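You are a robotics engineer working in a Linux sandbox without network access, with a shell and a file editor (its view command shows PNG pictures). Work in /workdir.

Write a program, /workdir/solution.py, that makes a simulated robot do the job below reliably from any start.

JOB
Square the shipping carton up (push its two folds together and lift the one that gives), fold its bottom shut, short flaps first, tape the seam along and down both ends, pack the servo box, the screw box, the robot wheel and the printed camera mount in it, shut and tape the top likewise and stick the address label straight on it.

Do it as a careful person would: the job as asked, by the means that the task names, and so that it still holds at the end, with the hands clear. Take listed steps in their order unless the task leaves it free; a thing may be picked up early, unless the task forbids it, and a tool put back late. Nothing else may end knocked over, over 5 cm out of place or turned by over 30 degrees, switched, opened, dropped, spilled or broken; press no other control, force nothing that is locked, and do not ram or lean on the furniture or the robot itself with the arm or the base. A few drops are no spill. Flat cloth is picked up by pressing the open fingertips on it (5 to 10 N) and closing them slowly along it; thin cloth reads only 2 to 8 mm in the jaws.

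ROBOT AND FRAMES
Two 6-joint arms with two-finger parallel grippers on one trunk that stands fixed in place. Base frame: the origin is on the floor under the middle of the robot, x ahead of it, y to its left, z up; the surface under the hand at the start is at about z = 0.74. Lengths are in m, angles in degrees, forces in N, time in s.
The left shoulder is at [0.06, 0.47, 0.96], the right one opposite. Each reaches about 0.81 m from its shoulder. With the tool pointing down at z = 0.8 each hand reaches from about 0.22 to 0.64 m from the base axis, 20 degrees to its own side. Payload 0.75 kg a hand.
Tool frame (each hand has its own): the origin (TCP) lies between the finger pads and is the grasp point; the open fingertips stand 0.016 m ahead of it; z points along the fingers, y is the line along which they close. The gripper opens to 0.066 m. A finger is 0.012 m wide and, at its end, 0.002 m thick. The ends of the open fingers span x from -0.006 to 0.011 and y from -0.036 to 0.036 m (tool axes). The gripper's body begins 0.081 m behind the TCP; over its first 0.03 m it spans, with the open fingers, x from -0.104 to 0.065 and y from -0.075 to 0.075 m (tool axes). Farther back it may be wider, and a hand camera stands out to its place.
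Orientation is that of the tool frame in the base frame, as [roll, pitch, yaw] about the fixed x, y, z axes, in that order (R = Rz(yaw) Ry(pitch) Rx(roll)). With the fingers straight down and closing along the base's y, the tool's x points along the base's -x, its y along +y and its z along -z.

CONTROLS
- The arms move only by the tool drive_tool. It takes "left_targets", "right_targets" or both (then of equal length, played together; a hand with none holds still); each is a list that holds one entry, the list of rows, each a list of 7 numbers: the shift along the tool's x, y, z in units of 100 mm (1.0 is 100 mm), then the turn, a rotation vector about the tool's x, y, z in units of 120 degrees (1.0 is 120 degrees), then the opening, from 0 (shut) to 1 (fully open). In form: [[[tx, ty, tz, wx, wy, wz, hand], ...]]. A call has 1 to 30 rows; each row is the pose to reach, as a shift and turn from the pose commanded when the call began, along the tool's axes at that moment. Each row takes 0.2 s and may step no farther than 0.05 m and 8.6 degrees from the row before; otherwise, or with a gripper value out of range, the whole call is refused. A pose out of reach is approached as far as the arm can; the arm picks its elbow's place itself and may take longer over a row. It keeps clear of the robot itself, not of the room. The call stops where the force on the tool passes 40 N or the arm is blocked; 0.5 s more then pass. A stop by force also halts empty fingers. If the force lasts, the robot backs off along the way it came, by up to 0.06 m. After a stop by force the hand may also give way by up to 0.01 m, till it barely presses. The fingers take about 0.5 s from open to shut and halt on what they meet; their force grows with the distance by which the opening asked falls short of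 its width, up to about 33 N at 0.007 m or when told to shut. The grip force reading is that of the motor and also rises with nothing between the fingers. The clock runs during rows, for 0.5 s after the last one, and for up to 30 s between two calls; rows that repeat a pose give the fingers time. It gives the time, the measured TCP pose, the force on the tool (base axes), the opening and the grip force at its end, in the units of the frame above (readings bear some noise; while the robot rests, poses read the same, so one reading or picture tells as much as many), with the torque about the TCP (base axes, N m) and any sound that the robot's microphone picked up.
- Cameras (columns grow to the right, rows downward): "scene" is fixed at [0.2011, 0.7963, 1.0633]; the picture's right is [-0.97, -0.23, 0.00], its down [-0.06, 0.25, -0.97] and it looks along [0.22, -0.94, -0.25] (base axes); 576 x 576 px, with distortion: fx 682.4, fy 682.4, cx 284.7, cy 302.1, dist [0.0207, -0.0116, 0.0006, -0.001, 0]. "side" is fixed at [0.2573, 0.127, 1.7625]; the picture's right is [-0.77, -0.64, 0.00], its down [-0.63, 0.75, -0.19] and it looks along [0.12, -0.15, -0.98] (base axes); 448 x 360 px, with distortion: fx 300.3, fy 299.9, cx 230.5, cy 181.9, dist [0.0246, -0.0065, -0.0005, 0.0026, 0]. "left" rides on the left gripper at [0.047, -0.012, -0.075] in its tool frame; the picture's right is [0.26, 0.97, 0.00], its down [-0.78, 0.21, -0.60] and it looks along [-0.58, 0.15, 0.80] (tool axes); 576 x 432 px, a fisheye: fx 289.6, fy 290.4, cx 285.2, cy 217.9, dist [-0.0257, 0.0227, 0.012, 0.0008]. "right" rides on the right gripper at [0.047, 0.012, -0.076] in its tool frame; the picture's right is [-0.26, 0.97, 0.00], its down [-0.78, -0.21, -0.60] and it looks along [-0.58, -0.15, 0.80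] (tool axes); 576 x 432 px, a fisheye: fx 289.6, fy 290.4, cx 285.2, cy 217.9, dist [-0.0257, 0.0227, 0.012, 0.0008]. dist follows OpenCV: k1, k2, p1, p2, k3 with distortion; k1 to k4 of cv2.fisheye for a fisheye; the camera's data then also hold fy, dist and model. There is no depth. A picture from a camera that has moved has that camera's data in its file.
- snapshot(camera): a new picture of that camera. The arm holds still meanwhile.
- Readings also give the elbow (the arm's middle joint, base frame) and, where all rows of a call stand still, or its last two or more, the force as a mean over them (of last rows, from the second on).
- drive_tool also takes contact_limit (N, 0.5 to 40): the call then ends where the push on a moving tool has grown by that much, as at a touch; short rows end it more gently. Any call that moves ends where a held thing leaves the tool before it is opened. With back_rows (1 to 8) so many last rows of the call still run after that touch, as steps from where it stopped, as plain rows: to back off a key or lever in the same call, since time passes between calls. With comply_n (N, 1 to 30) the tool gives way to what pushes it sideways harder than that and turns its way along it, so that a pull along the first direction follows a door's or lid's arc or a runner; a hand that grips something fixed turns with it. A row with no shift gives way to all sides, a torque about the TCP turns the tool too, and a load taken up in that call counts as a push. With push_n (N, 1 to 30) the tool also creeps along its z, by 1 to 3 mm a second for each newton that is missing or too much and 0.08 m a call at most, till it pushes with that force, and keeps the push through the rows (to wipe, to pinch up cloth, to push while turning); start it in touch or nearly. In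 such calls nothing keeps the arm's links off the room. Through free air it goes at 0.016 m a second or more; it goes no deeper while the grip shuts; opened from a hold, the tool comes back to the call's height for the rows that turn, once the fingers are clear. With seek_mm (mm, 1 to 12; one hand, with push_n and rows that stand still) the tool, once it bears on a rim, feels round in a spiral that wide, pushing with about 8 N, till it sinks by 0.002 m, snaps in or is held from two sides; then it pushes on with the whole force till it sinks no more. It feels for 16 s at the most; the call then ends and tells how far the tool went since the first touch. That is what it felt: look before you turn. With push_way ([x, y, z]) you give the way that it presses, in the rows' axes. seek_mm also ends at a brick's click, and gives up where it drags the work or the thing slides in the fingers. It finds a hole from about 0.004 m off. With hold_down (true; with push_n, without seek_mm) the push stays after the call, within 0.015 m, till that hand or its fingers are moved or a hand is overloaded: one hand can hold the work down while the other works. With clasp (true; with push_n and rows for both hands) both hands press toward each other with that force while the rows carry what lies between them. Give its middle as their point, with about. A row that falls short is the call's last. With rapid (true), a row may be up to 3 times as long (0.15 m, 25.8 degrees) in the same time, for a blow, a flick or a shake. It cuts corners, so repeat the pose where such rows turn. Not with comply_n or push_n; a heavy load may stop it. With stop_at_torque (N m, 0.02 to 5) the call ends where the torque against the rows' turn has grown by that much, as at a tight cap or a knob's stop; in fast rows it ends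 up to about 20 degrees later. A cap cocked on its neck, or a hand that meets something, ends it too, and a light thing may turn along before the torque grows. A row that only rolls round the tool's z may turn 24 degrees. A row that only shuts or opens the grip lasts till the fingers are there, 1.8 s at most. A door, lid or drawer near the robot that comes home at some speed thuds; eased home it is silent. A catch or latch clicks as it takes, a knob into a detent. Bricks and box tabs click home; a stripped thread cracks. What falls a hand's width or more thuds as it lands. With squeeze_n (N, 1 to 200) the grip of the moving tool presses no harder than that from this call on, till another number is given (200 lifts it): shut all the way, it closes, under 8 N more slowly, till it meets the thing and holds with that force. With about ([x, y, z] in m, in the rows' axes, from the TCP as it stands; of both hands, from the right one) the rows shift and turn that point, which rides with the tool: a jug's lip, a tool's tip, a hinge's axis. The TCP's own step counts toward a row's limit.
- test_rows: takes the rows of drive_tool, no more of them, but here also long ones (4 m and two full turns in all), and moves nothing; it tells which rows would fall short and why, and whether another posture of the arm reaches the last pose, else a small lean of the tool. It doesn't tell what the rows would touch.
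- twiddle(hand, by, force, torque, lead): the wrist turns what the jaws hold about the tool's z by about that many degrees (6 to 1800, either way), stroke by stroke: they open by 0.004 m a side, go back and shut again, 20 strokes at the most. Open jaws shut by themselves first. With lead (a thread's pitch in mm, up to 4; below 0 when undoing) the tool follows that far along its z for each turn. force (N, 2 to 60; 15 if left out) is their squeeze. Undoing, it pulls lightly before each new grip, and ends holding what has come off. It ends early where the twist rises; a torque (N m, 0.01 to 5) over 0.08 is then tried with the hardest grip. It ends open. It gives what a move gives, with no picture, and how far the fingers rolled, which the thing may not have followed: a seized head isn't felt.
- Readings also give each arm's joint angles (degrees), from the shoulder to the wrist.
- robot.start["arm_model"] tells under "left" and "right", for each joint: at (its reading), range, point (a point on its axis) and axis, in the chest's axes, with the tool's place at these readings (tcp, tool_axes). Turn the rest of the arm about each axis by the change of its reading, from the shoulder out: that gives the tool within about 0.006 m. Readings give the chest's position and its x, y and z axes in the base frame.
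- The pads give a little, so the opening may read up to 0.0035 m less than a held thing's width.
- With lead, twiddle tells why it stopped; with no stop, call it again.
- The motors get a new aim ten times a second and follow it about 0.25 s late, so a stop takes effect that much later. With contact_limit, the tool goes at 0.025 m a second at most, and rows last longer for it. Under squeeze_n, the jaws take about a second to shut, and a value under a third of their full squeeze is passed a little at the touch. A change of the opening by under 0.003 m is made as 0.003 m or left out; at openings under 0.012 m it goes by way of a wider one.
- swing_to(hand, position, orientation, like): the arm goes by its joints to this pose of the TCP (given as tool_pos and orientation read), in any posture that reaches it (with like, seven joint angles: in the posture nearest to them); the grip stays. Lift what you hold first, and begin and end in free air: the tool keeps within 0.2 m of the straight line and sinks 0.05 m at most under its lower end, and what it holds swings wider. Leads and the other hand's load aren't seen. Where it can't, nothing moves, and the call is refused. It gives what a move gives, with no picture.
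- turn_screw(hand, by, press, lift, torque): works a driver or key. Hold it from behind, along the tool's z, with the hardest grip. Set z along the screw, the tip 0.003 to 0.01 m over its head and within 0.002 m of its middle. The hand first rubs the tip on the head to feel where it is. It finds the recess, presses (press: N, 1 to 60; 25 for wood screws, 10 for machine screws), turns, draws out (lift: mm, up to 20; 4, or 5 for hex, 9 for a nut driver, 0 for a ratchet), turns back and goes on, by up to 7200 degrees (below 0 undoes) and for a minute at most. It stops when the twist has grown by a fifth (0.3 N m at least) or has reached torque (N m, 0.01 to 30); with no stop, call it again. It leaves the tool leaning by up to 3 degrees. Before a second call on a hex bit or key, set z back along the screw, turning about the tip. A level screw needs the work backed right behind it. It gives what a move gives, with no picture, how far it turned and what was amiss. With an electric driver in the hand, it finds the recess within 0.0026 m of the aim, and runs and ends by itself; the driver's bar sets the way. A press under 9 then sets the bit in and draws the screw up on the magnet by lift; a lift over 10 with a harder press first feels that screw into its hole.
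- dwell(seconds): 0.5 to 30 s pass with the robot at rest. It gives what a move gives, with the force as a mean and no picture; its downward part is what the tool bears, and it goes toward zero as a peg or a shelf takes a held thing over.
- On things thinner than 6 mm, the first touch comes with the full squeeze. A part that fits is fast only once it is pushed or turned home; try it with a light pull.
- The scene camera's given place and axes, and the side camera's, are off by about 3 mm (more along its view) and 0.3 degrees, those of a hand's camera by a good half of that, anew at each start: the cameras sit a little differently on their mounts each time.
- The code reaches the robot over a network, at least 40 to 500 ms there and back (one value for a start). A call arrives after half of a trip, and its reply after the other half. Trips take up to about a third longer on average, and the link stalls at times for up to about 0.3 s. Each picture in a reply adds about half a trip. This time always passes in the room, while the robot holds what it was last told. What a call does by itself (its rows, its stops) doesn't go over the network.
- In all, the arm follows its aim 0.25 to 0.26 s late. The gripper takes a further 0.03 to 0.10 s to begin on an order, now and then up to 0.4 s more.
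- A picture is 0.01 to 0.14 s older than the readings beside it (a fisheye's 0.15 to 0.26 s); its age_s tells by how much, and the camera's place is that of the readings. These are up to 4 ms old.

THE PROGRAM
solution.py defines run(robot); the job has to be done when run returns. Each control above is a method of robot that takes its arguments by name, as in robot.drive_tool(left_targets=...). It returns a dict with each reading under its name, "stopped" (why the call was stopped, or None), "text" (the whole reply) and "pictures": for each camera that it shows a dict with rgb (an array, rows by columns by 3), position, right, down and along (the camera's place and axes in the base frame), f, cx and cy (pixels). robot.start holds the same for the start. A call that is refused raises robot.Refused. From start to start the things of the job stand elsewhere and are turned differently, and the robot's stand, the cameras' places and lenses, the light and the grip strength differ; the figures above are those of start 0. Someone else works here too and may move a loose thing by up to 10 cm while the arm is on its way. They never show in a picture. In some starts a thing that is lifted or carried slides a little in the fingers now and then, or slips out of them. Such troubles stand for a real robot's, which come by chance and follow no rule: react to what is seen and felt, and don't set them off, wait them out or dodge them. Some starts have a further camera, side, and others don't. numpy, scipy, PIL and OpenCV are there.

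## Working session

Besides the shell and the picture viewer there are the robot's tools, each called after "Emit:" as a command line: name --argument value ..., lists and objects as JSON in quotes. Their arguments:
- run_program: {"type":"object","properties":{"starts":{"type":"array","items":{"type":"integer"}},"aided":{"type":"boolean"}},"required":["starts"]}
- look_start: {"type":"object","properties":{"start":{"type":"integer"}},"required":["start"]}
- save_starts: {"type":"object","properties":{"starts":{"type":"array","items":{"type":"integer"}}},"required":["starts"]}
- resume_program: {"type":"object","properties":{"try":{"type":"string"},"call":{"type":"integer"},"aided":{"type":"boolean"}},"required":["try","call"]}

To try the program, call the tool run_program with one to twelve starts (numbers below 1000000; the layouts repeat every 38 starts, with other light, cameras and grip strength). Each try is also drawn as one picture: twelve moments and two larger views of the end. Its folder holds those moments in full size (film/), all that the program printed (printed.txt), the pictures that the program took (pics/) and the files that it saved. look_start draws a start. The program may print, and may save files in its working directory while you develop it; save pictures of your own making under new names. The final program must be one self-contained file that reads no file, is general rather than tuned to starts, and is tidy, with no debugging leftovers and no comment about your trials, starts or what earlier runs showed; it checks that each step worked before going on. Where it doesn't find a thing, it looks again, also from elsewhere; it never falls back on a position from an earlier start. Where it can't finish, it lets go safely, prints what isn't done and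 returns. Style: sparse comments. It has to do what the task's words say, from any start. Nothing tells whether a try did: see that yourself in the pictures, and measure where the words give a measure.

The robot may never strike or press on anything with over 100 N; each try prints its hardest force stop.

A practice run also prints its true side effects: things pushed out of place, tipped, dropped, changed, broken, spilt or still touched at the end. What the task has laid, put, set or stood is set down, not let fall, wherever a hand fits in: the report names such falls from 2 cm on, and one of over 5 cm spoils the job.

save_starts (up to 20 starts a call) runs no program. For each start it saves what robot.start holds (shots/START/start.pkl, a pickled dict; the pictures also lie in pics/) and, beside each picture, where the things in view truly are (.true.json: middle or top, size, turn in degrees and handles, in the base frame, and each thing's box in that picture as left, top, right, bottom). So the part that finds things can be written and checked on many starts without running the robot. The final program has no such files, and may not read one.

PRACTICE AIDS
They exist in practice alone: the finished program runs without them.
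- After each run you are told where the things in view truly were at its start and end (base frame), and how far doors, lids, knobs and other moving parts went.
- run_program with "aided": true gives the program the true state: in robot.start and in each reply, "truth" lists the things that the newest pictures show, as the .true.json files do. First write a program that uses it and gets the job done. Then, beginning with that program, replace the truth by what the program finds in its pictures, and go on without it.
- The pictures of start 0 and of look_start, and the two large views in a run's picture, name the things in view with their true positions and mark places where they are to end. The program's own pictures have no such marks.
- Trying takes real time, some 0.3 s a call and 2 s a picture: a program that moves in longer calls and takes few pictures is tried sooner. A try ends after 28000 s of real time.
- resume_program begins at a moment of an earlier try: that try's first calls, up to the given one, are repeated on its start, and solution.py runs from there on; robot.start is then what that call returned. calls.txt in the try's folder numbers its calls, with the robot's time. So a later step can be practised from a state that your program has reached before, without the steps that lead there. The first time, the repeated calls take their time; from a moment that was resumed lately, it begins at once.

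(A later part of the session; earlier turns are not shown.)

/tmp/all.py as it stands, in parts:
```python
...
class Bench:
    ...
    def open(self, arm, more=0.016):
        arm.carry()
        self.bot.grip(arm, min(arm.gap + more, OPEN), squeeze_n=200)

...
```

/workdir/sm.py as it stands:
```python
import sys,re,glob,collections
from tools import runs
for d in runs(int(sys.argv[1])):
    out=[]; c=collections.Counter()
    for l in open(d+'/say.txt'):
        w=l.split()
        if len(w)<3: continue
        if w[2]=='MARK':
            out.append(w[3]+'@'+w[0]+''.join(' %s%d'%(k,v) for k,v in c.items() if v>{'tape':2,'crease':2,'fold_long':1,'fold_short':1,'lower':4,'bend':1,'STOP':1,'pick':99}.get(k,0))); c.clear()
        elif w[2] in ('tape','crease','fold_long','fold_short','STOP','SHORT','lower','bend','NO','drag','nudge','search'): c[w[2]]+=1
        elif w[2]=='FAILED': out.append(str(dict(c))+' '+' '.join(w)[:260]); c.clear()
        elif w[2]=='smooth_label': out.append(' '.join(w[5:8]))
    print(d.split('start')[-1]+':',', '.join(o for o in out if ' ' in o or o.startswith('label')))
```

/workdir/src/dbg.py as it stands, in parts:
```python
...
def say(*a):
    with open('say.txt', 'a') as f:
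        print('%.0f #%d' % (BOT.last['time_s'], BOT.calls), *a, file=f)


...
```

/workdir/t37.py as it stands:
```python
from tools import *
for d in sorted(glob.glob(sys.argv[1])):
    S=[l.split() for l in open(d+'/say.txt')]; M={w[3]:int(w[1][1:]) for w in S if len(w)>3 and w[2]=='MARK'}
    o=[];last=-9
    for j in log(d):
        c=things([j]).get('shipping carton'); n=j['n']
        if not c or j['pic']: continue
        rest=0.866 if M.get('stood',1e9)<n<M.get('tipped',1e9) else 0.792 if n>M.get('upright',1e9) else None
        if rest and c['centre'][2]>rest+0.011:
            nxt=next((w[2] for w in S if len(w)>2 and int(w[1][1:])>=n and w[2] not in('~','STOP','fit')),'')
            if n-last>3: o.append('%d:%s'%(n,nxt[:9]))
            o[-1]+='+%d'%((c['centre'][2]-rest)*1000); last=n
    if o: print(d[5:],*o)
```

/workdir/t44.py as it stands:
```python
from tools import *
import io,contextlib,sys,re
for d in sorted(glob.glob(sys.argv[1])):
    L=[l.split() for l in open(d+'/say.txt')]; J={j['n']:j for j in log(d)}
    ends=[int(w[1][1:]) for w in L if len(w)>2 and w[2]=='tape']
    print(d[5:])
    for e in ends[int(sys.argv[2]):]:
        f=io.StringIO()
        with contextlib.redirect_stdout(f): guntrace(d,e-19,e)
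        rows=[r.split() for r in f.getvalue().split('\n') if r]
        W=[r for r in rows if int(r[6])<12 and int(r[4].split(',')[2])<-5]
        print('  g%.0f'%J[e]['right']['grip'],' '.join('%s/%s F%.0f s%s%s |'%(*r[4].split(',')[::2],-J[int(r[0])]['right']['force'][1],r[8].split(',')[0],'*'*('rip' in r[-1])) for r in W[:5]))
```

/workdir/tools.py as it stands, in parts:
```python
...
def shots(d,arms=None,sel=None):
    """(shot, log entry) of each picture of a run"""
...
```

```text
truly, parts that move: shipping carton left bottom flap turns from 90 (shut) to 0 (open) degrees: 0 at the start, 0 to 151.8 on the way, 89.7 at the end; shipping carton front bottom flap turns from 90 (shut) to 0 (open) degrees: 0 at the start, 0 to 90.3 on the way, 90 at the end; shipping carton back bottom flap turns from 90 (shut) to 0 (open) degrees: 0 at the start, -9.9 to 90.3 on the way, 90 at the end; shipping carton right bottom flap turns from 90 (shut) to 0 (open) degrees: -0 at the start, -0.1 to 153.3 on the way, 89.7 at the end; shipping carton left wall turns from 90 (shut) to 0 (open) degrees: 2 at the start, 2 to 135 on the way, 88.3 at the end; shipping carton back wall turns from 90 (shut) to 0 (open) degrees: 178 at the start, 45 to 178 on the way, 91.7 at the end; shipping carton left top flap turns from 90 (shut) to 0 (open) degrees: 0 at the start, 0 to 149.7 on the way, 90 at the end; shipping carton front top flap turns from 90 (shut) to 0 (open) degrees: 0 at the start, -57.7 to 90.3 on the way, 90.3 at the end

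start 159: the program ran to its end; ended at 3051 s after 2006 calls; force stops 0; side effects: none; picture: runs/090_start159/film.png
truly, at the start (base frame, m): servo box middle [0.302, 0.04, 0.754], turned 161.0 degrees; shipping carton inside top [0.357, -0.164, 0.818], turned -68.0 degrees; screw box middle [0.402, 0.144, 0.756], turned -20.0 degrees; robot wheel middle [0.409, 0.03, 0.751], turned 21.0 degrees; printed camera mount middle [0.565, 0.007, 0.757], turned -36.0 degrees; address label middle [0.559, 0.131, 0.815], turned -65.0 degrees; shipping carton left bottom flap middle [0.309, -0.151, 0.748], turned to 0.0 degrees (shut 90.0, open 0.0); shipping carton left wall middle [0.387, -0.119, 0.748], turned to 2.0 degrees (shut 90.0, open 0.0); shipping carton front bottom flap middle [0.316, -0.181, 0.742], turned to 0.0 degrees (shut 90.0, open 0.0); shipping carton back wall middle [0.455, -0.287, 0.751], turned to 178.0 degrees (shut 90.0, open 0.0); shipping carton back bottom flap middle [0.372, -0.32, 0.751], turned to 0.0 degrees (shut 90.0, open 0.0); shipping carton left top flap middle [0.466, -0.088, 0.748], turned to 0.0 degrees (shut 90.0, open 0.0); shipping carton front top flap middle [0.481, -0.114, 0.742], turned to 0.0 degrees (shut 90.0, open 0.0); shipping carton right bottom flap middle [0.387, -0.346, 0.744], turned to -0.0 degrees (shut 90.0, open 0.0); shipping carton right wall middle [0.466, -0.315, 0.744], turned to 2.0 degrees (shut 90.0, open 0.0); shipping carton back top flap middle [0.537, -0.253, 0.751], turned to 0.0 degrees (shut 90.0, open 0.0)
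truly, at the end (base frame, m): shipping carton middle [0.434, -0.136, 0.792], turned -92.0 degrees; servo box middle [0.322, -0.148, 0.76], turned 88.0 degrees; shipping carton inside top [0.357, -0.133, 0.748], turned -92.0 degrees; screw box middle [0.39, -0.147, 0.762], turned -92.0 degrees; robot wheel middle [0.393, -0.084, 0.758], turned -40.0 degrees; printed camera mount middle [0.323, -0.094, 0.765], turned -2.0 degrees; address label middle [0.324, -0.134, 0.845], turned 178.0 degrees; shipping carton right top flap middle [0.354, -0.202, 0.839], turned to 89.9 degrees (shut 90.0, open 0.0); shipping carton right wall middle [0.353, -0.24, 0.792], turned to 89.6 degrees (shut 90.0, open 0.0); shipping carton back top flap middle [0.318, -0.133, 0.843], turned to 90.2 degrees (shut 90.0, open 0.0); shipping carton front top flap middle [0.395, -0.134, 0.843], turned to 90.1 degrees (shut 90.0, open 0.0); shipping carton back wall middle [0.28, -0.131, 0.792], turned to 90.4 degrees (shut 90.0, open 0.0); red tape gun middle [0.448, -0.482, 0.769], turned 11.0 degrees; shipping carton left top flap middle [0.359, -0.065, 0.839], turned to 89.9 degrees (shut 90.0, open 0.0); shipping carton back bottom flap middle [0.318, -0.133, 0.742], turned to 90.0 degrees (shut 90.0, open 0.0); shipping carton front bottom flap middle [0.395, -0.134, 0.742], turned to 90.0 degrees (shut 90.0, open 0.0)
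truly, parts that move: shipping carton left bottom flap turns from 90 (shut) to 0 (open) degrees: 0 at the start, 0 to 154.9 on the way, 89.7 at the end; shipping carton left wall turns from 90 (shut) to 0 (open) degrees: 2 at the start, 2 to 135 on the way, 89.6 at the end; shipping carton front bottom flap turns from 90 (shut) to 0 (open) degrees: 0 at the start, 0 to 90.3 on the way, 90 at the end; shipping carton back wall turns from 90 (shut) to 0 (open) degrees: 178 at the start, 45 to 178 on the way, 90.4 at the end; shipping carton back bottom flap turns from 90 (shut) to 0 (open) degrees: 0 at the start, -8 to 90.3 on the way, 90 at the end; shipping carton left top flap turns from 90 (shut) to 0 (open) degrees: 0 at the start, 0 to 149.5 on the way, 89.9 at the end; shipping carton front top flap turns from 90 (shut) to 0 (open) degrees: 0 at the start, -65.8 to 90.3 on the way, 90.1 at the end; shipping carton right bottom flap turns from 90 (shut) to 0 (open) degrees: -0 at the start, -0.2 to 153.3 on the way, 89.7 at the end

start 161: the program ran to its end; ended at 2033 s after 1320 calls; force stops 0; side effects: none; picture: runs/090_start161/film.png
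truly, at the start (base frame, m): shipping carton middle [0.409, -0.137, 0.742], turned -111.0 degrees; servo box middle [0.329, 0.258, 0.754], turned -133.0 degrees; shipping carton inside top [0.367, -0.121, 0.818], turned -111.0 degrees; screw box middle [0.312, 0.117, 0.756], turned 95.0 degrees; robot wheel middle [0.438, 0.05, 0.751], turned -105.0 degrees; printed camera mount middle [0.449, 0.181, 0.757], turned -19.0 degrees; address label middle [0.561, 0.134, 0.815], turned -106.0 degrees; shipping carton left bottom flap middle [0.341, -0.078, 0.748], turned to 0.0 degrees (shut 90.0, open 0.0); shipping carton front bottom flap middle [0.326, -0.105, 0.742], turned to 0.0 degrees (shut 90.0, open 0.0); shipping carton left wall middle [0.42, -0.109, 0.748], turned to 2.0 degrees (shut 90.0, open 0.0); shipping carton back bottom flap middle [0.272, -0.245, 0.751], turned to 0.0 degrees (shut 90.0, open 0.0); shipping carton back wall middle [0.354, -0.277, 0.751], turned to 178.0 degrees (shut 90.0, open 0.0); shipping carton right bottom flap middle [0.264, -0.274, 0.744], turned to -0.0 degrees (shut 90.0, open 0.0); shipping carton left top flap middle [0.499, -0.14, 0.748], turned to 0.0 degrees (shut 90.0, open 0.0); shipping carton front top flap middle [0.492, -0.17, 0.742], turned to 0.0 degrees (shut 90.0, open 0.0); shipping carton back top flap middle [0.437, -0.309, 0.751], turned to 0.0 degrees (shut 90.0, open 0.0)
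truly, at the end (base frame, m): shipping carton middle [0.427, -0.138, 0.792], turned -94.0 degrees; servo box middle [0.31, -0.152, 0.76], turned -95.0 degrees; shipping carton inside top [0.35, -0.133, 0.748], turned -94.0 degrees; robot wheel middle [0.387, -0.089, 0.758], turned -171.0 degrees; printed camera mount middle [0.316, -0.089, 0.765], turned 177.0 degrees; address label middle [0.321, -0.131, 0.845], turned 177.0 degrees; shipping carton right top flap middle [0.347, -0.2, 0.838], turned to 91.4 degrees (shut 90.0, open 0.0); shipping carton right wall middle [0.343, -0.238, 0.792], turned to 91.0 degrees (shut 90.0, open 0.0); shipping carton back top flap middle [0.312, -0.128, 0.843], turned to 90.2 degrees (shut 90.0, open 0.0); shipping carton front top flap middle [0.389, -0.136, 0.843], turned to 90.3 degrees (shut 90.0, open 0.0); red tape gun middle [0.42, -0.508, 0.769], turned 12.0 degrees; shipping carton back wall middle [0.274, -0.126, 0.792], turned to 89.0 degrees (shut 90.0, open 0.0); shipping carton left top flap middle [0.354, -0.063, 0.839], turned to 90.0 degrees (shut 90.0, open 0.0); shipping carton back bottom flap middle [0.312, -0.128, 0.742], turned to 90.0 degrees (shut 90.0, open 0.0); shipping carton front bottom flap middle [0.389, -0.136, 0.742], turned to 90.0 degrees (shut 90.0, open 0.0); shipping carton left wall middle [0.357, -0.025, 0.792], turned to 91.0 degrees (shut 90.0, open 0.0)
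truly, parts that move: shipping carton left bottom flap turns from 90 (shut) to 0 (open) degrees: 0 at the start, 0 to 167.1 on the way, 89.7 at the end; shipping carton front bottom flap turns from 90 (shut) to 0 (open) degrees: 0 at the start, 0 to 90.3 on the way, 90 at the end; shipping carton left wall turns from 90 (shut) to 0 (open) degrees: 2 at the start, 2 to 135 on the way, 91 at the end; shipping carton back bottom flap turns from 90 (shut) to 0 (open) degrees: 0 at the start, -9.8 to 90.4 on the way, 90 at the end; shipping carton back wall turns from 90 (shut) to 0 (open) degrees: 178 at the start, 45 to 178 on the way, 89 at the end; shipping carton right bottom flap turns from 90 (shut) to 0 (open) degrees: -0 at the start, -0.5 to 155.9 on the way, 89.7 at the end; shipping carton left top flap turns from 90 (shut) to 0 (open) degrees: 0 at the start, 0 to 152.3 on the way, 90 at the end; shipping carton front top flap turns from 90 (shut) to 0 (open) degrees: 0 at the start, -75.2 to 90.3 on the way, 90.3 at the end

start 163: the program ran to its end; ended at 1676 s after 1132 calls; force stops 0; side effects: none; picture: runs/090_start163/film.png
truly, at the start (base frame, m): shipping carton middle [0.403, -0.086, 0.742], turned -68.0 degrees; servo box middle [0.33, 0.103, 0.754], turned -75.0 degrees; shipping carton inside top [0.361, -0.102, 0.818], turned -68.0 degrees; screw box middle [0.505, 0.148, 0.756], turned 91.0 degrees; robot wheel middle [0.503, 0.279, 0.751], turned -98.0 degrees; printed camera mount middle [0.432, 0.201, 0.757], turned -119.0 degrees; address label middle [0.585, 0.095, 0.815], turned -98.0 degrees; shipping carton left bottom flap middle [0.313, -0.089, 0.748], turned to 0.0 degrees (shut 90.0, open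 0.0); shipping carton left wall middle [0.392, -0.058, 0.748], turned to 2.0 degrees (shut 90.0, open 0.0); shipping carton front bottom flap middle [0.32, -0.118, 0.742], turned to 0.0 degrees (shut 90.0, open 0.0); shipping carton left top flap middle [0.471, -0.026, 0.748], turned to 0.0 degrees (shut 90.0, open 0.0); shipping carton front top flap middle [0.485, -0.053, 0.742], turned to 0.0 degrees (shut 90.0, open 0.0); shipping carton back bottom flap middle [0.376, -0.258, 0.751], turned to 0.0 degrees (shut 90.0, open 0.0); shipping carton back wall middle [0.458, -0.225, 0.751], turned to 178.0 degrees (shut 90.0, open 0.0); shipping carton right bottom flap middle [0.39, -0.284, 0.744], turned to -0.0 degrees (shut 90.0, open 0.0); shipping carton right wall middle [0.469, -0.253, 0.744], turned to 2.0 degrees (shut 90.0, open 0.0)
truly, at the end (base frame, m): shipping carton middle [0.458, -0.139, 0.792], turned -94.0 degrees; servo box middle [0.344, -0.151, 0.76], turned -93.0 degrees; shipping carton inside top [0.381, -0.134, 0.748], turned -94.0 degrees; screw box middle [0.417, -0.151, 0.762], turned 89.0 degrees; robot wheel middle [0.416, -0.09, 0.758], turned -15.0 degrees; printed camera mount middle [0.347, -0.094, 0.765], turned 179.0 degrees; address label middle [0.347, -0.138, 0.845], turned 177.0 degrees; shipping carton right top flap middle [0.375, -0.205, 0.839], turned to 90.0 degrees (shut 90.0, open 0.0); shipping carton right wall middle [0.374, -0.243, 0.792], turned to 88.1 degrees (shut 90.0, open 0.0); shipping carton back top flap middle [0.342, -0.136, 0.843], turned to 90.2 degrees (shut 90.0, open 0.0); shipping carton front top flap middle [0.42, -0.137, 0.843], turned to 90.3 degrees (shut 90.0, open 0.0); shipping carton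 back wall middle [0.304, -0.134, 0.792], turned to 91.9 degrees (shut 90.0, open 0.0); shipping carton left top flap middle [0.387, -0.068, 0.839], turned to 90.0 degrees (shut 90.0, open 0.0); shipping carton back bottom flap middle [0.342, -0.136, 0.742], turned to 90.0 degrees (shut 90.0, open 0.0); shipping carton front bottom flap middle [0.42, -0.137, 0.742], turned to 90.0 degrees (shut 90.0, open 0.0); shipping carton left wall middle [0.388, -0.03, 0.792], turned to 88.1 degrees (shut 90.0, open 0.0)
truly, parts that move: shipping carton left bottom flap turns from 90 (shut) to 0 (open) degrees: 0 at the start, 0 to 154.2 on the way, 89.7 at the end; shipping carton left wall turns from 90 (shut) to 0 (open) degrees: 2 at the start, 2 to 135 on the way, 88.1 at the end; shipping carton front bottom flap turns from 90 (shut) to 0 (open) degrees: 0 at the start, 0 to 90.4 on the way, 90 at the end; shipping carton left top flap turns from 90 (shut) to 0 (open) degrees: 0 at the start, 0 to 151.5 on the way, 90 at the end; shipping carton front top flap turns from 90 (shut) to 0 (open) degrees: 0 at the start, -62.3 to 90.3 on the way, 90.3 at the end; shipping carton back bottom flap turns from 90 (shut) to 0 (open) degrees: 0 at the start, -10.7 to 90.3 on the way, 90 at the end; shipping carton back wall turns from 90 (shut) to 0 (open) degrees: 178 at the start, 45 to 178 on the way, 91.9 at the end; shipping carton right bottom flap turns from 90 (shut) to 0 (open) degrees: -0 at the start, -0.1 to 151.5 on the way, 89.7 at the end

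start 164: the program ran to its end; ended at 1727 s after 1110 calls; force stops 0; side effects: none; picture: runs/090_start164/film.png
truly, at the start (base frame, m): shipping carton middle [0.42, -0.156, 0.742], turned -90.0 degrees; servo box middle [0.352, 0.071, 0.754], turned 173.0 degrees; shipping carton inside top [0.375, -0.156, 0.818], turned -90.0 degrees; screw box middle [0.35, -0.006, 0.756], turned -94.0 degrees; robot wheel middle [0.465, 0.078, 0.751], turned -90.0 degrees; printed camera mount middle [0.556, 0.154, 0.757], turned 26.0 degrees; address label middle [0.566, 0.05, 0.815], turned -91.0 degrees; shipping carton left bottom flap middle [0.335, -0.126, 0.748], turned to 0.0 degrees (shut 90.0, open 0.0); shipping carton front bottom flap middle [0.331, -0.156, 0.742], turned to 0.0 degrees (shut 90.0, open 0.0); shipping carton left wall middle [0.42, -0.126, 0.748], turned to 2.0 degrees (shut 90.0, open 0.0); shipping carton back bottom flap middle [0.331, -0.306, 0.751], turned to 0.0 degrees (shut 90.0, open 0.0); shipping carton back wall middle [0.42, -0.306, 0.751], turned to 178.0 degrees (shut 90.0, open 0.0); shipping carton left top flap middle [0.505, -0.126, 0.748], turned to 0.0 degrees (shut 90.0, open 0.0); shipping carton front top flap middle [0.509, -0.156, 0.742], turned to 0.0 degrees (shut 90.0, open 0.0); shipping carton back top flap middle [0.508, -0.306, 0.751], turned to 0.0 degrees (shut 90.0, open 0.0); label feeder middle [0.592, 0.049, 0.777], turned -91.0 degrees
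truly, at the end (base frame, m): shipping carton middle [0.455, -0.136, 0.792], turned -96.0 degrees; servo box middle [0.338, -0.162, 0.761], turned -95.0 degrees; shipping carton inside top [0.379, -0.128, 0.748], turned -96.0 degrees; screw box middle [0.413, -0.15, 0.762], turned -93.0 degrees; robot wheel middle [0.416, -0.09, 0.758], turned -162.0 degrees; printed camera mount middle [0.346, -0.087, 0.765], turned 179.0 degrees; address label middle [0.346, -0.128, 0.845], turned 175.0 degrees; shipping carton right top flap middle [0.371, -0.198, 0.839], turned to 90.0 degrees (shut 90.0, open 0.0); shipping carton right wall middle [0.368, -0.237, 0.792], turned to 88.6 degrees (shut 90.0, open 0.0); shipping carton back top flap middle [0.34, -0.128, 0.843], turned to 90.3 degrees (shut 90.0, open 0.0); shipping carton front top flap middle [0.417, -0.132, 0.843], turned to 90.3 degrees (shut 90.0, open 0.0); shipping carton back wall middle [0.302, -0.125, 0.792], turned to 91.4 degrees (shut 90.0, open 0.0); shipping carton left top flap middle [0.386, -0.062, 0.839], turned to 90.0 degrees (shut 90.0, open 0.0); shipping carton back bottom flap middle [0.34, -0.128, 0.742], turned to 90.0 degrees (shut 90.0, open 0.0); shipping carton front bottom flap middle [0.417, -0.132, 0.742], turned to 90.0 degrees (shut 90.0, open 0.0); red tape gun middle [0.484, -0.592, 0.769], turned 3.0 degrees
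truly, parts that move: shipping carton left bottom flap turns from 90 (shut) to 0 (open) degrees: 0 at the start, 0 to 155.8 on the way, 89.7 at the end; shipping carton front bottom flap turns from 90 (shut) to 0 (open) degrees: 0 at the start, 0 to 90.4 on the way, 90 at the end; shipping carton left wall turns from 90 (shut) to 0 (open) degrees: 2 at the start, 2 to 135 on the way, 88.6 at the end; shipping carton back bottom flap turns from 90 (shut) to 0 (open) degrees: 0 at the start, -8.1 to 90.5 on the way, 90 at the end; shipping carton back wall turns from 90 (shut) to 0 (open) degrees: 178 at the start, 45 to 178 on the way, 91.4 at the end; shipping carton left top flap turns from 90 (shut) to 0 (open) degrees: 0 at the start, 0 to 154.4 on the way, 90 at the end; shipping carton front top flap turns from 90 (shut) to 0 (open) degrees: 0 at the start, -48.1 to 90.3 on the way, 90.3 at the end; shipping carton back top flap turns from 90 (shut) to 0 (open) degrees: 0 at the start, -58.8 to 90.3 on the way, 90.3 at the end

start 165: the program ran to its end; ended at 1496 s after 1051 calls; force stops 0; side effects: none; picture: runs/090_start165/film.png
truly, at the start (base frame, m): servo box middle [0.344, 0.164, 0.754], turned 112.0 degrees; shipping carton inside top [0.504, -0.169, 0.818], turned -101.0 degrees; screw box middle [0.359, -0.121, 0.756], turned -132.0 degrees; robot wheel middle [0.486, 0.039, 0.751], turned 176.0 degrees; printed camera mount middle [0.486, 0.199, 0.757], turned 42.0 degrees; address label middle [0.59, 0.05, 0.815], turned -90.0 degrees; shipping carton back bottom flap middle [0.431, -0.307, 0.751], turned to 0.0 degrees (shut 90.0, open 0.0); shipping carton right bottom flap middle [0.429, -0.338, 0.744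], turned to -0.0 degrees (shut 90.0, open 0.0); shipping carton front bottom flap middle [0.46, -0.16, 0.742], turned to 0.0 degrees (shut 90.0, open 0.0); shipping carton left bottom flap middle [0.47, -0.132, 0.748], turned to 0.0 degrees (shut 90.0, open 0.0); shipping carton back wall middle [0.518, -0.325, 0.751], turned to 178.0 degrees (shut 90.0, open 0.0); shipping carton right wall middle [0.512, -0.355, 0.744], turned to 2.0 degrees (shut 90.0, open 0.0); shipping carton left wall middle [0.553, -0.148, 0.748], turned to 2.0 degrees (shut 90.0, open 0.0); shipping carton back top flap middle [0.605, -0.342, 0.751], turned to 0.0 degrees (shut 90.0, open 0.0); shipping carton right top flap middle [0.596, -0.371, 0.744], turned to -0.0 degrees (shut 90.0, open 0.0); shipping carton front top flap middle [0.635, -0.195, 0.742], turned to 0.0 degrees (shut 90.0, open 0.0)
truly, at the end (base frame, m): shipping carton middle [0.454, -0.142, 0.792], turned -98.0 degrees; servo box middle [0.339, -0.148, 0.76], turned 81.0 degrees; shipping carton inside top [0.378, -0.131, 0.748], turned -98.0 degrees; screw box middle [0.412, -0.151, 0.762], turned -97.0 degrees; robot wheel middle [0.42, -0.089, 0.758], turned 167.0 degrees; printed camera mount middle [0.348, -0.1, 0.764], turned -9.0 degrees; address label middle [0.348, -0.127, 0.846], turned 171.0 degrees; shipping carton right top flap middle [0.369, -0.198, 0.839], turned to 90.0 degrees (shut 90.0, open 0.0); shipping carton right wall middle [0.362, -0.236, 0.792], turned to 90.6 degrees (shut 90.0, open 0.0); shipping carton back top flap middle [0.34, -0.123, 0.843], turned to 90.3 degrees (shut 90.0, open 0.0); shipping carton front top flap middle [0.416, -0.136, 0.843], turned to 90.3 degrees (shut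 90.0, open 0.0); shipping carton back wall middle [0.302, -0.118, 0.792], turned to 89.4 degrees (shut 90.0, open 0.0); shipping carton left top flap middle [0.387, -0.062, 0.839], turned to 90.0 degrees (shut 90.0, open 0.0); shipping carton back bottom flap middle [0.34, -0.123, 0.742], turned to 90.0 degrees (shut 90.0, open 0.0); shipping carton front bottom flap middle [0.416, -0.136, 0.742], turned to 90.0 degrees (shut 90.0, open 0.0); red tape gun middle [0.5, -0.56, 0.769], turned 10.0 degrees
truly, parts that move: shipping carton back bottom flap turns from 90 (shut) to 0 (open) degrees: 0 at the start, -8.1 to 90.5 on the way, 90 at the end; shipping carton right bottom flap turns from 90 (shut) to 0 (open) degrees: -0 at the start, -0.3 to 152.1 on the way, 89.7 at the end; shipping carton front bottom flap turns from 90 (shut) to 0 (open) degrees: 0 at the start, 0 to 90.4 on the way, 90 at the end; shipping carton left bottom flap turns from 90 (shut) to 0 (open) degrees: 0 at the start, 0 to 158.8 on the way, 89.7 at the end; shipping carton back wall turns from 90 (shut) to 0 (open) degrees: 178 at the start, 45 to 178 on the way, 89.4 at the end; shipping carton right wall turns from 90 (shut) to 0 (open) degrees: 2 at the start, 2 to 135 on the way, 90.6 at the end; shipping carton left wall turns from 90 (shut) to 0 (open) degrees: 2 at the start, 2 to 135 on the way, 90.6 at the end; shipping carton back top flap turns from 90 (shut) to 0 (open) degrees: 0 at the start, -48.6 to 90.3 on the way, 90.3 at the end

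start 166: the program ran to its end; ended at 1645 s after 1156 calls; force stops 0; side effects: none; picture: runs/090_start166/film.png
truly, at the start (base frame, m): shipping carton middle [0.38, -0.055, 0.742], turned -115.0 degrees; servo box middle [0.303, 0.132, 0.754], turned -3.0 degrees; shipping carton inside top [0.34, -0.036, 0.818], turned -115.0 degrees; screw box middle [0.38, 0.188, 0.756], turned 91.0 degrees; robot wheel middle [0.335, 0.305, 0.751], turned 148.0 degrees; printed camera mount middle [0.423, 0.353, 0.757], turned 35.0 degrees; address label middle [0.504, 0.213, 0.815], turned -90.0 degrees; shipping carton left wall middle [0.393, -0.028, 0.748], turned to 2.0 degrees (shut 90.0, open 0.0); shipping carton left bottom flap middle [0.316, 0.008, 0.748], turned to 0.0 degrees (shut 90.0, open 0.0); shipping carton front bottom flap middle [0.3, -0.018, 0.742], turned to 0.0 degrees (shut 90.0, open 0.0); shipping carton left top flap middle [0.47, -0.064, 0.748], turned to 0.0 degrees (shut 90.0, open 0.0); shipping carton front top flap middle [0.461, -0.093, 0.742], turned to 0.0 degrees (shut 90.0, open 0.0); shipping carton back wall middle [0.317, -0.191, 0.751], turned to 178.0 degrees (shut 90.0, open 0.0); shipping carton back bottom flap middle [0.236, -0.153, 0.751], turned to 0.0 degrees (shut 90.0, open 0.0); shipping carton back top flap middle [0.397, -0.229, 0.751], turned to 0.0 degrees (shut 90.0, open 0.0); shipping carton right bottom flap middle [0.227, -0.182, 0.744], turned to -0.0 degrees (shut 90.0, open 0.0)
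truly, at the end (base frame, m): shipping carton middle [0.423, -0.142, 0.792], turned -95.0 degrees; servo box middle [0.315, -0.138, 0.76], turned 85.0 degrees; shipping carton inside top [0.347, -0.136, 0.748], turned -95.0 degrees; screw box middle [0.383, -0.139, 0.761], turned 85.0 degrees; robot wheel middle [0.387, -0.084, 0.758], turned -51.0 degrees; printed camera mount middle [0.317, -0.083, 0.765], turned 178.0 degrees; address label middle [0.314, -0.135, 0.845], turned 176.0 degrees; shipping carton right top flap middle [0.343, -0.202, 0.835], turned to 96.7 degrees (shut 90.0, open 0.0); shipping carton right wall middle [0.338, -0.24, 0.792], turned to 91.5 degrees (shut 90.0, open 0.0); shipping carton back top flap middle [0.309, -0.128, 0.843], turned to 90.3 degrees (shut 90.0, open 0.0); shipping carton front top flap middle [0.385, -0.139, 0.843], turned to 90.3 degrees (shut 90.0, open 0.0); red tape gun middle [0.445, -0.359, 0.769], turned 13.0 degrees; shipping carton back wall middle [0.27, -0.125, 0.792], turned to 88.5 degrees (shut 90.0, open 0.0); shipping carton left top flap middle [0.351, -0.065, 0.838], turned to 92.1 degrees (shut 90.0, open 0.0); label feeder middle [0.53, 0.213, 0.777], turned -90.0 degrees; shipping carton back bottom flap middle [0.309, -0.128, 0.742], turned to 90.0 degrees (shut 90.0, open 0.0)
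truly, parts that move: shipping carton left wall turns from 90 (shut) to 0 (open) degrees: 2 at the start, 2 to 135 on the way, 91.5 at the end; shipping carton left bottom flap turns from 90 (shut) to 0 (open) degrees: 0 at the start, 0 to 156.8 on the way, 89.7 at the end; shipping carton front bottom flap turns from 90 (shut) to 0 (open) degrees: 0 at the start, 0 to 90.4 on the way, 90 at the end; shipping carton left top flap turns from 90 (shut) to 0 (open) degrees: 0 at the start, 0 to 156 on the way, 92.1 at the end; shipping carton front top flap turns from 90 (shut) to 0 (open) degrees: 0 at the start, -67.2 to 90.5 on the way, 90.3 at the end; shipping carton back wall turns from 90 (shut) to 0 (open) degrees: 178 at the start, 45 to 178 on the way, 88.5 at the end; shipping carton back bottom flap turns from 90 (shut) to 0 (open) degrees: 0 at the start, -9.5 to 90.4 on the way, 90 at the end; shipping carton back top flap turns from 90 (shut) to 0 (open) degrees: 0 at the start, -67.5 to 90.4 on the way, 90.3 at the end

start 169: the program ran to its end; ended at 1726 s after 1221 calls; force stops 0; side effects: none; picture: runs/090_start169/film.png
truly, at the start (base frame, m): shipping carton middle [0.395, -0.251, 0.742], turned -68.0 degrees; servo box middle [0.463, 0.083, 0.754], turned -160.0 degrees; shipping carton inside top [0.354, -0.267, 0.818], turned -68.0 degrees; screw box middle [0.345, 0.14, 0.756], turned 8.0 degrees; robot wheel middle [0.361, 0.029, 0.751], turned 130.0 degrees; printed camera mount middle [0.45, 0.169, 0.757], turned 88.0 degrees; address label middle [0.617, 0.03, 0.815], turned -106.0 degrees; shipping carton left bottom flap middle [0.305, -0.254, 0.748], turned to 0.0 degrees (shut 90.0, open 0.0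); shipping carton left wall middle [0.384, -0.223, 0.748], turned to 2.0 degrees (shut 90.0, open 0.0); shipping carton front bottom flap middle [0.312, -0.284, 0.742], turned to 0.0 degrees (shut 90.0, open 0.0); shipping carton left top flap middle [0.463, -0.191, 0.748], turned to 0.0 degrees (shut 90.0, open 0.0); shipping carton back bottom flap middle [0.368, -0.423, 0.751], turned to 0.0 degrees (shut 90.0, open 0.0); shipping carton back wall middle [0.451, -0.39, 0.751], turned to 178.0 degrees (shut 90.0, open 0.0); shipping carton front top flap middle [0.477, -0.218, 0.742], turned to 0.0 degrees (shut 90.0, open 0.0); shipping carton right bottom flap middle [0.383, -0.449, 0.744], turned to -0.0 degrees (shut 90.0, open 0.0); shipping carton right wall middle [0.462, -0.418, 0.744], turned to 2.0 degrees (shut 90.0, open 0.0)
truly, at the end (base frame, m): shipping carton middle [0.455, -0.133, 0.792], turned -99.0 degrees; servo box middle [0.34, -0.138, 0.761], turned -101.0 degrees; shipping carton inside top [0.38, -0.121, 0.748], turned -99.0 degrees; screw box middle [0.413, -0.142, 0.762], turned 81.0 degrees; robot wheel middle [0.421, -0.083, 0.758], turned 18.0 degrees; printed camera mount middle [0.35, -0.077, 0.765], turned -10.0 degrees; address label middle [0.346, -0.115, 0.846], turned 171.0 degrees; shipping carton right top flap middle [0.37, -0.188, 0.839], turned to 90.0 degrees (shut 90.0, open 0.0); shipping carton right wall middle [0.363, -0.225, 0.792], turned to 91.4 degrees (shut 90.0, open 0.0); shipping carton back top flap middle [0.342, -0.112, 0.843], turned to 90.3 degrees (shut 90.0, open 0.0); shipping carton front top flap middle [0.418, -0.127, 0.843], turned to 90.3 degrees (shut 90.0, open 0.0); shipping carton back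 wall middle [0.304, -0.106, 0.792], turned to 88.6 degrees (shut 90.0, open 0.0); shipping carton left top flap middle [0.39, -0.052, 0.838], turned to 91.2 degrees (shut 90.0, open 0.0); shipping carton back bottom flap middle [0.342, -0.112, 0.742], turned to 90.0 degrees (shut 90.0, open 0.0); shipping carton front bottom flap middle [0.418, -0.127, 0.742], turned to 90.0 degrees (shut 90.0, open 0.0); shipping carton left wall middle [0.396, -0.014, 0.792], turned to 91.4 degrees (shut 90.0, open 0.0)
truly, parts that move: shipping carton left bottom flap turns from 90 (shut) to 0 (open) degrees: 0 at the start, 0 to 154.9 on the way, 89.7 at the end; shipping carton left wall turns from 90 (shut) to 0 (open) degrees: 2 at the start, 2 to 135 on the way, 91.4 at the end; shipping carton front bottom flap turns from 90 (shut) to 0 (open) degrees: 0 at the start, -1.4 to 90.5 on the way, 90 at the end; shipping carton left top flap turns from 90 (shut) to 0 (open) degrees: 0 at the start, 0 to 154.9 on the way, 91.2 at the end; shipping carton back bottom flap turns from 90 (shut) to 0 (open) degrees: 0 at the start, -11.2 to 90.4 on the way, 90 at the end; shipping carton back wall turns from 90 (shut) to 0 (open) degrees: 178 at the start, 45 to 178 on the way, 88.6 at the end; shipping carton front top flap turns from 90 (shut) to 0 (open) degrees: 0 at the start, -62.2 to 90.3 on the way, 90.3 at the end; shipping carton right bottom flap turns from 90 (shut) to 0 (open) degrees: -0 at the start, -0.5 to 159.7 on the way, 89.7 at the end

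start 171: the program ran to its end; ended at 1852 s after 1114 calls; force stops 0; side effects: none; picture: runs/090_start171/film.png
truly, at the start (base frame, m): shipping carton middle [0.379, -0.149, 0.742], turned -71.0 degrees; servo box middle [0.355, 0.28, 0.754], turned -16.0 degrees; shipping carton inside top [0.336, -0.163, 0.818], turned -71.0 degrees; screw box middle [0.456, 0.256, 0.756], turned 38.0 degrees; robot wheel middle [0.385, 0.101, 0.751], turned -160.0 degrees; printed camera mount middle [0.301, 0.058, 0.757], turned -16.0 degrees; address label middle [0.577, 0.081, 0.815], turned -73.0 degrees; shipping carton left bottom flap middle [0.288, -0.148, 0.748], turned to 0.0 degrees (shut 90.0, open 0.0); shipping carton left wall middle [0.369, -0.12, 0.748], turned to 2.0 degrees (shut 90.0, open 0.0); shipping carton front bottom flap middle [0.295, -0.178, 0.742], turned to 0.0 degrees (shut 90.0, open 0.0); shipping carton left top flap middle [0.449, -0.092, 0.748], turned to 0.0 degrees (shut 90.0, open 0.0); shipping carton back bottom flap middle [0.344, -0.32, 0.751], turned to 0.0 degrees (shut 90.0, open 0.0); shipping carton front top flap middle [0.462, -0.12, 0.742], turned to 0.0 degrees (shut 90.0, open 0.0); shipping carton back wall middle [0.428, -0.29, 0.751], turned to 178.0 degrees (shut 90.0, open 0.0); shipping carton right bottom flap middle [0.358, -0.347, 0.744], turned to -0.0 degrees (shut 90.0, open 0.0); shipping carton right wall middle [0.438, -0.319, 0.744], turned to 2.0 degrees (shut 90.0, open 0.0)
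truly, at the end (base frame, m): shipping carton middle [0.43, -0.144, 0.792], turned -93.0 degrees; servo box middle [0.315, -0.159, 0.76], turned 86.0 degrees; shipping carton inside top [0.353, -0.14, 0.748], turned -93.0 degrees; screw box middle [0.392, -0.156, 0.762], turned 86.0 degrees; robot wheel middle [0.392, -0.099, 0.758], turned -6.0 degrees; printed camera mount middle [0.32, -0.098, 0.765], turned 180.0 degrees; address label middle [0.321, -0.137, 0.845], turned 177.0 degrees; shipping carton right top flap middle [0.35, -0.208, 0.836], turned to 94.6 degrees (shut 90.0, open 0.0); shipping carton right wall middle [0.348, -0.246, 0.792], turned to 90.5 degrees (shut 90.0, open 0.0); shipping carton back top flap middle [0.315, -0.136, 0.843], turned to 89.7 degrees (shut 90.0, open 0.0); shipping carton front top flap middle [0.392, -0.142, 0.843], turned to 89.6 degrees (shut 90.0, open 0.0); shipping carton back wall middle [0.277, -0.135, 0.792], turned to 89.5 degrees (shut 90.0, open 0.0); shipping carton left top flap middle [0.356, -0.071, 0.839], turned to 89.7 degrees (shut 90.0, open 0.0); red tape gun middle [0.429, -0.554, 0.769], turned 17.0 degrees; shipping carton back bottom flap middle [0.315, -0.136, 0.742], turned to 90.0 degrees (shut 90.0, open 0.0); shipping carton left wall middle [0.358, -0.032, 0.792], turned to 90.5 degrees (shut 90.0, open 0.0)
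truly, parts that move: shipping carton left bottom flap turns from 90 (shut) to 0 (open) degrees: 0 at the start, 0 to 152 on the way, 89.7 at the end; shipping carton left wall turns from 90 (shut) to 0 (open) degrees: 2 at the start, 2 to 135 on the way, 90.5 at the end; shipping carton front bottom flap turns from 90 (shut) to 0 (open) degrees: 0 at the start, 0 to 90.4 on the way, 90 at the end; shipping carton left top flap turns from 90 (shut) to 0 (open) degrees: 0 at the start, 0 to 162.9 on the way, 89.7 at the end; shipping carton back bottom flap turns from 90 (shut) to 0 (open) degrees: 0 at the start, -11.5 to 90.4 on the way, 90 at the end; shipping carton front top flap turns from 90 (shut) to 0 (open) degrees: 0 at the start, -73 to 90.3 on the way, 89.6 at the end; shipping carton back wall turns from 90 (shut) to 0 (open) degrees: 178 at the start, 45 to 178 on the way, 89.5 at the end; shipping carton right bottom flap turns from 90 (shut) to 0 (open) degrees: -0 at the start, -0 to 161.9 on the way, 89.7 at the end

start 172: the program ran to its end; ended at 1877 s after 1108 calls; force stops 0; side effects: none; picture: runs/090_start172/film.png
truly, at the start (base frame, m): shipping carton middle [0.421, -0.193, 0.742], turned -77.0 degrees; servo box middle [0.458, -0.003, 0.754], turned 11.0 degrees; shipping carton inside top [0.377, -0.203, 0.818], turned -77.0 degrees; screw box middle [0.35, 0.072, 0.756], turned 76.0 degrees; robot wheel middle [0.432, 0.198, 0.751], turned 63.0 degrees; printed camera mount middle [0.315, 0.166, 0.757], turned 75.0 degrees; address label middle [0.601, 0.02, 0.815], turned -78.0 degrees; shipping carton left bottom flap middle [0.331, -0.183, 0.748], turned to 0.0 degrees (shut 90.0, open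 0.0); shipping carton front bottom flap middle [0.334, -0.213, 0.742], turned to 0.0 degrees (shut 90.0, open 0.0); shipping carton left wall middle [0.414, -0.163, 0.748], turned to 2.0 degrees (shut 90.0, open 0.0); shipping carton left top flap middle [0.496, -0.144, 0.748], turned to 0.0 degrees (shut 90.0, open 0.0); shipping carton back bottom flap middle [0.369, -0.359, 0.751], turned to 0.0 degrees (shut 90.0, open 0.0); shipping carton back wall middle [0.456, -0.338, 0.751], turned to 178.0 degrees (shut 90.0, open 0.0); shipping carton front top flap middle [0.507, -0.172, 0.742], turned to 0.0 degrees (shut 90.0, open 0.0); shipping carton right bottom flap middle [0.38, -0.387, 0.744], turned to -0.0 degrees (shut 90.0, open 0.0); shipping carton right wall middle [0.463, -0.368, 0.744], turned to 2.0 degrees (shut 90.0, open 0.0)
truly, at the end (base frame, m): shipping carton middle [0.454, -0.13, 0.792], turned -87.0 degrees; servo box middle [0.345, -0.159, 0.76], turned 95.0 degrees; shipping carton inside top [0.377, -0.134, 0.748], turned -87.0 degrees; screw box middle [0.414, -0.148, 0.762], turned 93.0 degrees; robot wheel middle [0.408, -0.09, 0.758], turned 158.0 degrees; printed camera mount middle [0.339, -0.101, 0.765], turned -173.0 degrees; address label middle [0.346, -0.135, 0.846], turned -178.0 degrees; shipping carton right top flap middle [0.379, -0.206, 0.839], turned to 90.0 degrees (shut 90.0, open 0.0); shipping carton right wall middle [0.382, -0.244, 0.792], turned to 87.5 degrees (shut 90.0, open 0.0); shipping carton back top flap middle [0.339, -0.142, 0.843], turned to 90.3 degrees (shut 90.0, open 0.0); shipping carton front top flap middle [0.415, -0.132, 0.843], turned to 90.3 degrees (shut 90.0, open 0.0); shipping carton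 back wall middle [0.3, -0.144, 0.792], turned to 92.5 degrees (shut 90.0, open 0.0); shipping carton left top flap middle [0.375, -0.068, 0.839], turned to 90.0 degrees (shut 90.0, open 0.0); shipping carton back bottom flap middle [0.339, -0.142, 0.742], turned to 90.0 degrees (shut 90.0, open 0.0); shipping carton front bottom flap middle [0.415, -0.132, 0.742], turned to 90.0 degrees (shut 90.0, open 0.0); red tape gun middle [0.487, -0.557, 0.769], turned 0.0 degrees
truly, parts that move: shipping carton left bottom flap turns from 90 (shut) to 0 (open) degrees: 0 at the start, 0 to 155.1 on the way, 89.7 at the end; shipping carton front bottom flap turns from 90 (shut) to 0 (open) degrees: 0 at the start, 0 to 90.3 on the way, 90 at the end; shipping carton left wall turns from 90 (shut) to 0 (open) degrees: 2 at the start, 2 to 135 on the way, 87.5 at the end; shipping carton left top flap turns from 90 (shut) to 0 (open) degrees: 0 at the start, 0 to 152.7 on the way, 90 at the end; shipping carton back bottom flap turns from 90 (shut) to 0 (open) degrees: 0 at the start, -7.8 to 90.3 on the way, 90 at the end; shipping carton back wall turns from 90 (shut) to 0 (open) degrees: 178 at the start, 45 to 178 on the way, 92.5 at the end; shipping carton front top flap turns from 90 (shut) to 0 (open) degrees: 0 at the start, -66.3 to 90.3 on the way, 90.3 at the end; shipping carton right bottom flap turns from 90 (shut) to 0 (open) degrees: -0 at the start, -0.2 to 153.2 on the way, 89.7 at the end
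```

```bash
cd /workdir && cp -r src src_090; python3 sm.py 90 | cut -c1-420; python3 t37.py 'runs/090_start*' | cut -c1-200
```

```text
158: square@168 drag1, folded@423 fold_short2 fold_long2, folded2@1403 fold_short2 fold_long2, 1,-31,3 yaw 0, labelled@1753, label@1753
159: square@229 drag1, folded@446 fold_short2 fold_long2, folded2@1413 fold_short2 fold_long2, {'tape': 6} 2001 #1278 FAILED Failed('the seam could not be taped'), {'tape': 6} 2555 #1688 FAILED Failed('the seam could not be taped'), sealed2@2939 tape3, 2,-33,2 yaw 0, labelled@3036, label@3036
161: square@118 drag1, folded@330 fold_short2 STOP2 fold_long2, sealed@681 tape3, {'STOP': 1} 877 #590 FAILED Failed('something slipped out of the left hand') line 2337, in _moved line 410, in move line 438, in play line 450, in went, {'STOP': 1} 1224 #794 FAILED Failed('something slipped out of the right hand') line 2337, in _moved line 410, in move line 438, in play line 450, in went, {'fold_short': 2, 'STOP': 3, '
163: folded@335 fold_short2 crease3 fold_long2, sealed@637 tape3, folded2@1328 fold_short2 fold_long2, 7,-34,2 yaw 1, labelled@1664, label@1664
164: square@146 drag1, folded@330 fold_short2 STOP2 fold_long2, {'STOP': 1} 847 #549 FAILED Failed('something slipped out of the left hand') line 2337, in _moved line 410, in move line 438, in play line 450, in went, {'STOP': 1} 1129 #721 FAILED Failed('something slipped out of the right hand') line 2337, in _moved line 410, in move line 438, in play line 450, in went, folded2@1384 fold_short2 fold_long2, 3,-32,2 yaw
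165: square@134 drag2, folded@325 fold_short2 fold_long2, folded2@1183 fold_short2 fold_long2, 0,-30,3 yaw -1, labelled@1483, label@1483
166: square@148 drag1, folded@370 fold_short2 crease4 fold_long2, folded2@1337 fold_short2 crease7 fold_long2 SHORT2, 3,-32,2 yaw 1, labelled@1634, label@1634
169: square@257 drag1 bend2, folded@445 fold_short2 fold_long2, {'STOP': 1} 960 #689 FAILED Failed('something slipped out of the right hand') line 2337, in _moved line 410, in move line 438, in play line 450, in went, folded2@1395 fold_short2 fold_long2, -1,-34,3 yaw 0, labelled@1714, label@1714
171: folded@419 fold_short2 crease5 fold_long2, folded2@1482 fold_short2 crease4 STOP4 fold_long2, -1,-32,2 yaw 0, labelled@1838, label@1838
172: square@204 drag1 bend2, folded@444 fold_short2 fold_long2, folded2@1472 fold_short2 fold_long2, -1,-31,3 yaw -1, labelled@1862, label@1862
176: square@323 STOP4 drag2, folded@557 fold_short3 fold_long2, sealed@896 tape3, folded2@1621 fold_short2 crease3 fold_long2, 2,-33,3 yaw 1, labelled@1995, label@2020
178: square@173 drag1, folded@440 STOP3 fold_short3 fold_long2, {'STOP': 1} 1090 #696 FAILED Failed('something slipped out of the right hand') line 2337, in _moved line 410, in move line 438, in play line 450, in went, {} 1314 #821 FAILED Failed('the robot wheel is out of reach'), {'STOP': 1} 1464 #919 FAILED Failed('something slipped out of the right hand') line 2337, in _moved line 410, in move line 438, in play li
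090_start164 470:bend_long+13
090_start169 529:tip_over+13
```

```bash
cd /workdir && python3 t44.py 'runs/090_start159' 0 | head -9;  grep least runs/090_start159/say.txt | awk '{printf "%s ", $4} NR%2==0 {printf "| "}'; echo; for s in 161 163 176; do echo $s $(grep least runs/090_start$s/say.txt | awk '{printf "%s ", $4} NR%2==0 {printf "| "}'); done; python3 - <<'E'
from tools import *
d='runs/090_start159'
L=[l.split() for l in open(d+'/say.txt')]
ns=sorted({int(w[1][1:]) for w in L if len(w)>2 and w[2]=='least_tape'})
print(ns[:6])
S=[(s,j) for s,j in shots(d) if any(n-12<j['n']<=n for n in (ns[2],ns[3]))]
ims=[cv2.imread(s.file) for s,j in S if 'scene' not in s.file][:8]
ims=[cv2.resize(i,(432,324)) for i in ims]
cv2.imwrite('v/a.png',np.vstack([np.hstack(ims[:4]),np.hstack(ims[4:8])]))
E
```

```text
090_start159
  g24 133/-24 F-3 s-2 | 122/-27 F9 s3* | 122/-43 F5 s3 | 121/-56 F6 s2* | 122/-67 F8 s0 |
  g24 133/-23 F-4 s-2 | 122/-27 F8 s3* | 121/-40 F6 s2 | 121/-56 F5 s2* | 121/-69 F4 s2 |
  g24 134/-21 F-4 s-2 | 123/-25 F8 s2 | 123/-38 F2 s2 | 122/-49 F2 s1 | 123/-62 F0 s1 |
  g24 132/-21 F-3 s-2 | 123/-30 F8 s2 | 123/-41 F1 s2 | 122/-54 F2 s1 | 122/-64 F1 s1 |
  g24 131/-21 F-3 s-2 | 121/-28 F8 s2 | 121/-40 F1 s2 | 121/-53 F1 s1 | 122/-63 F2 s1 |
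  g24 132/-21 F-3 s-3 | 121/-26 F8 s1* | 122/-38 F0 s1 | 122/-50 F2 s1 | 122/-61 F2 s1 |
  g24 136/-22 F-4 s-1 | 123/-22 F7 s3 | 122/-39 F3 s3 | 122/-53 F0 s2 | 122/-64 F2 s1 |
  g24 133/-20 F-3 s-2 | 122/-22 F8 s3 | 122/-37 F2 s2 | 121/-48 F1 s1 | 121/-58 F1 s1 |
-0.00 0.43 | 0.57 0.43 | -0.00 0.01 | -0.01 0.32 | 0.50 0.35 | 
161 0.00 0.40 | 0.56 0.41 | -0.00 0.31 | 0.48 0.33 |
163 -0.00 0.38 | 0.51 0.36 | -0.00 0.32 | 0.48 0.34 |
176 -0.00 0.35 | 0.39 0.00 | 0.39 0.40 | -0.00 0.31 | 0.40 0.30 |
[341, 452, 1074, 1847, 1956]
```

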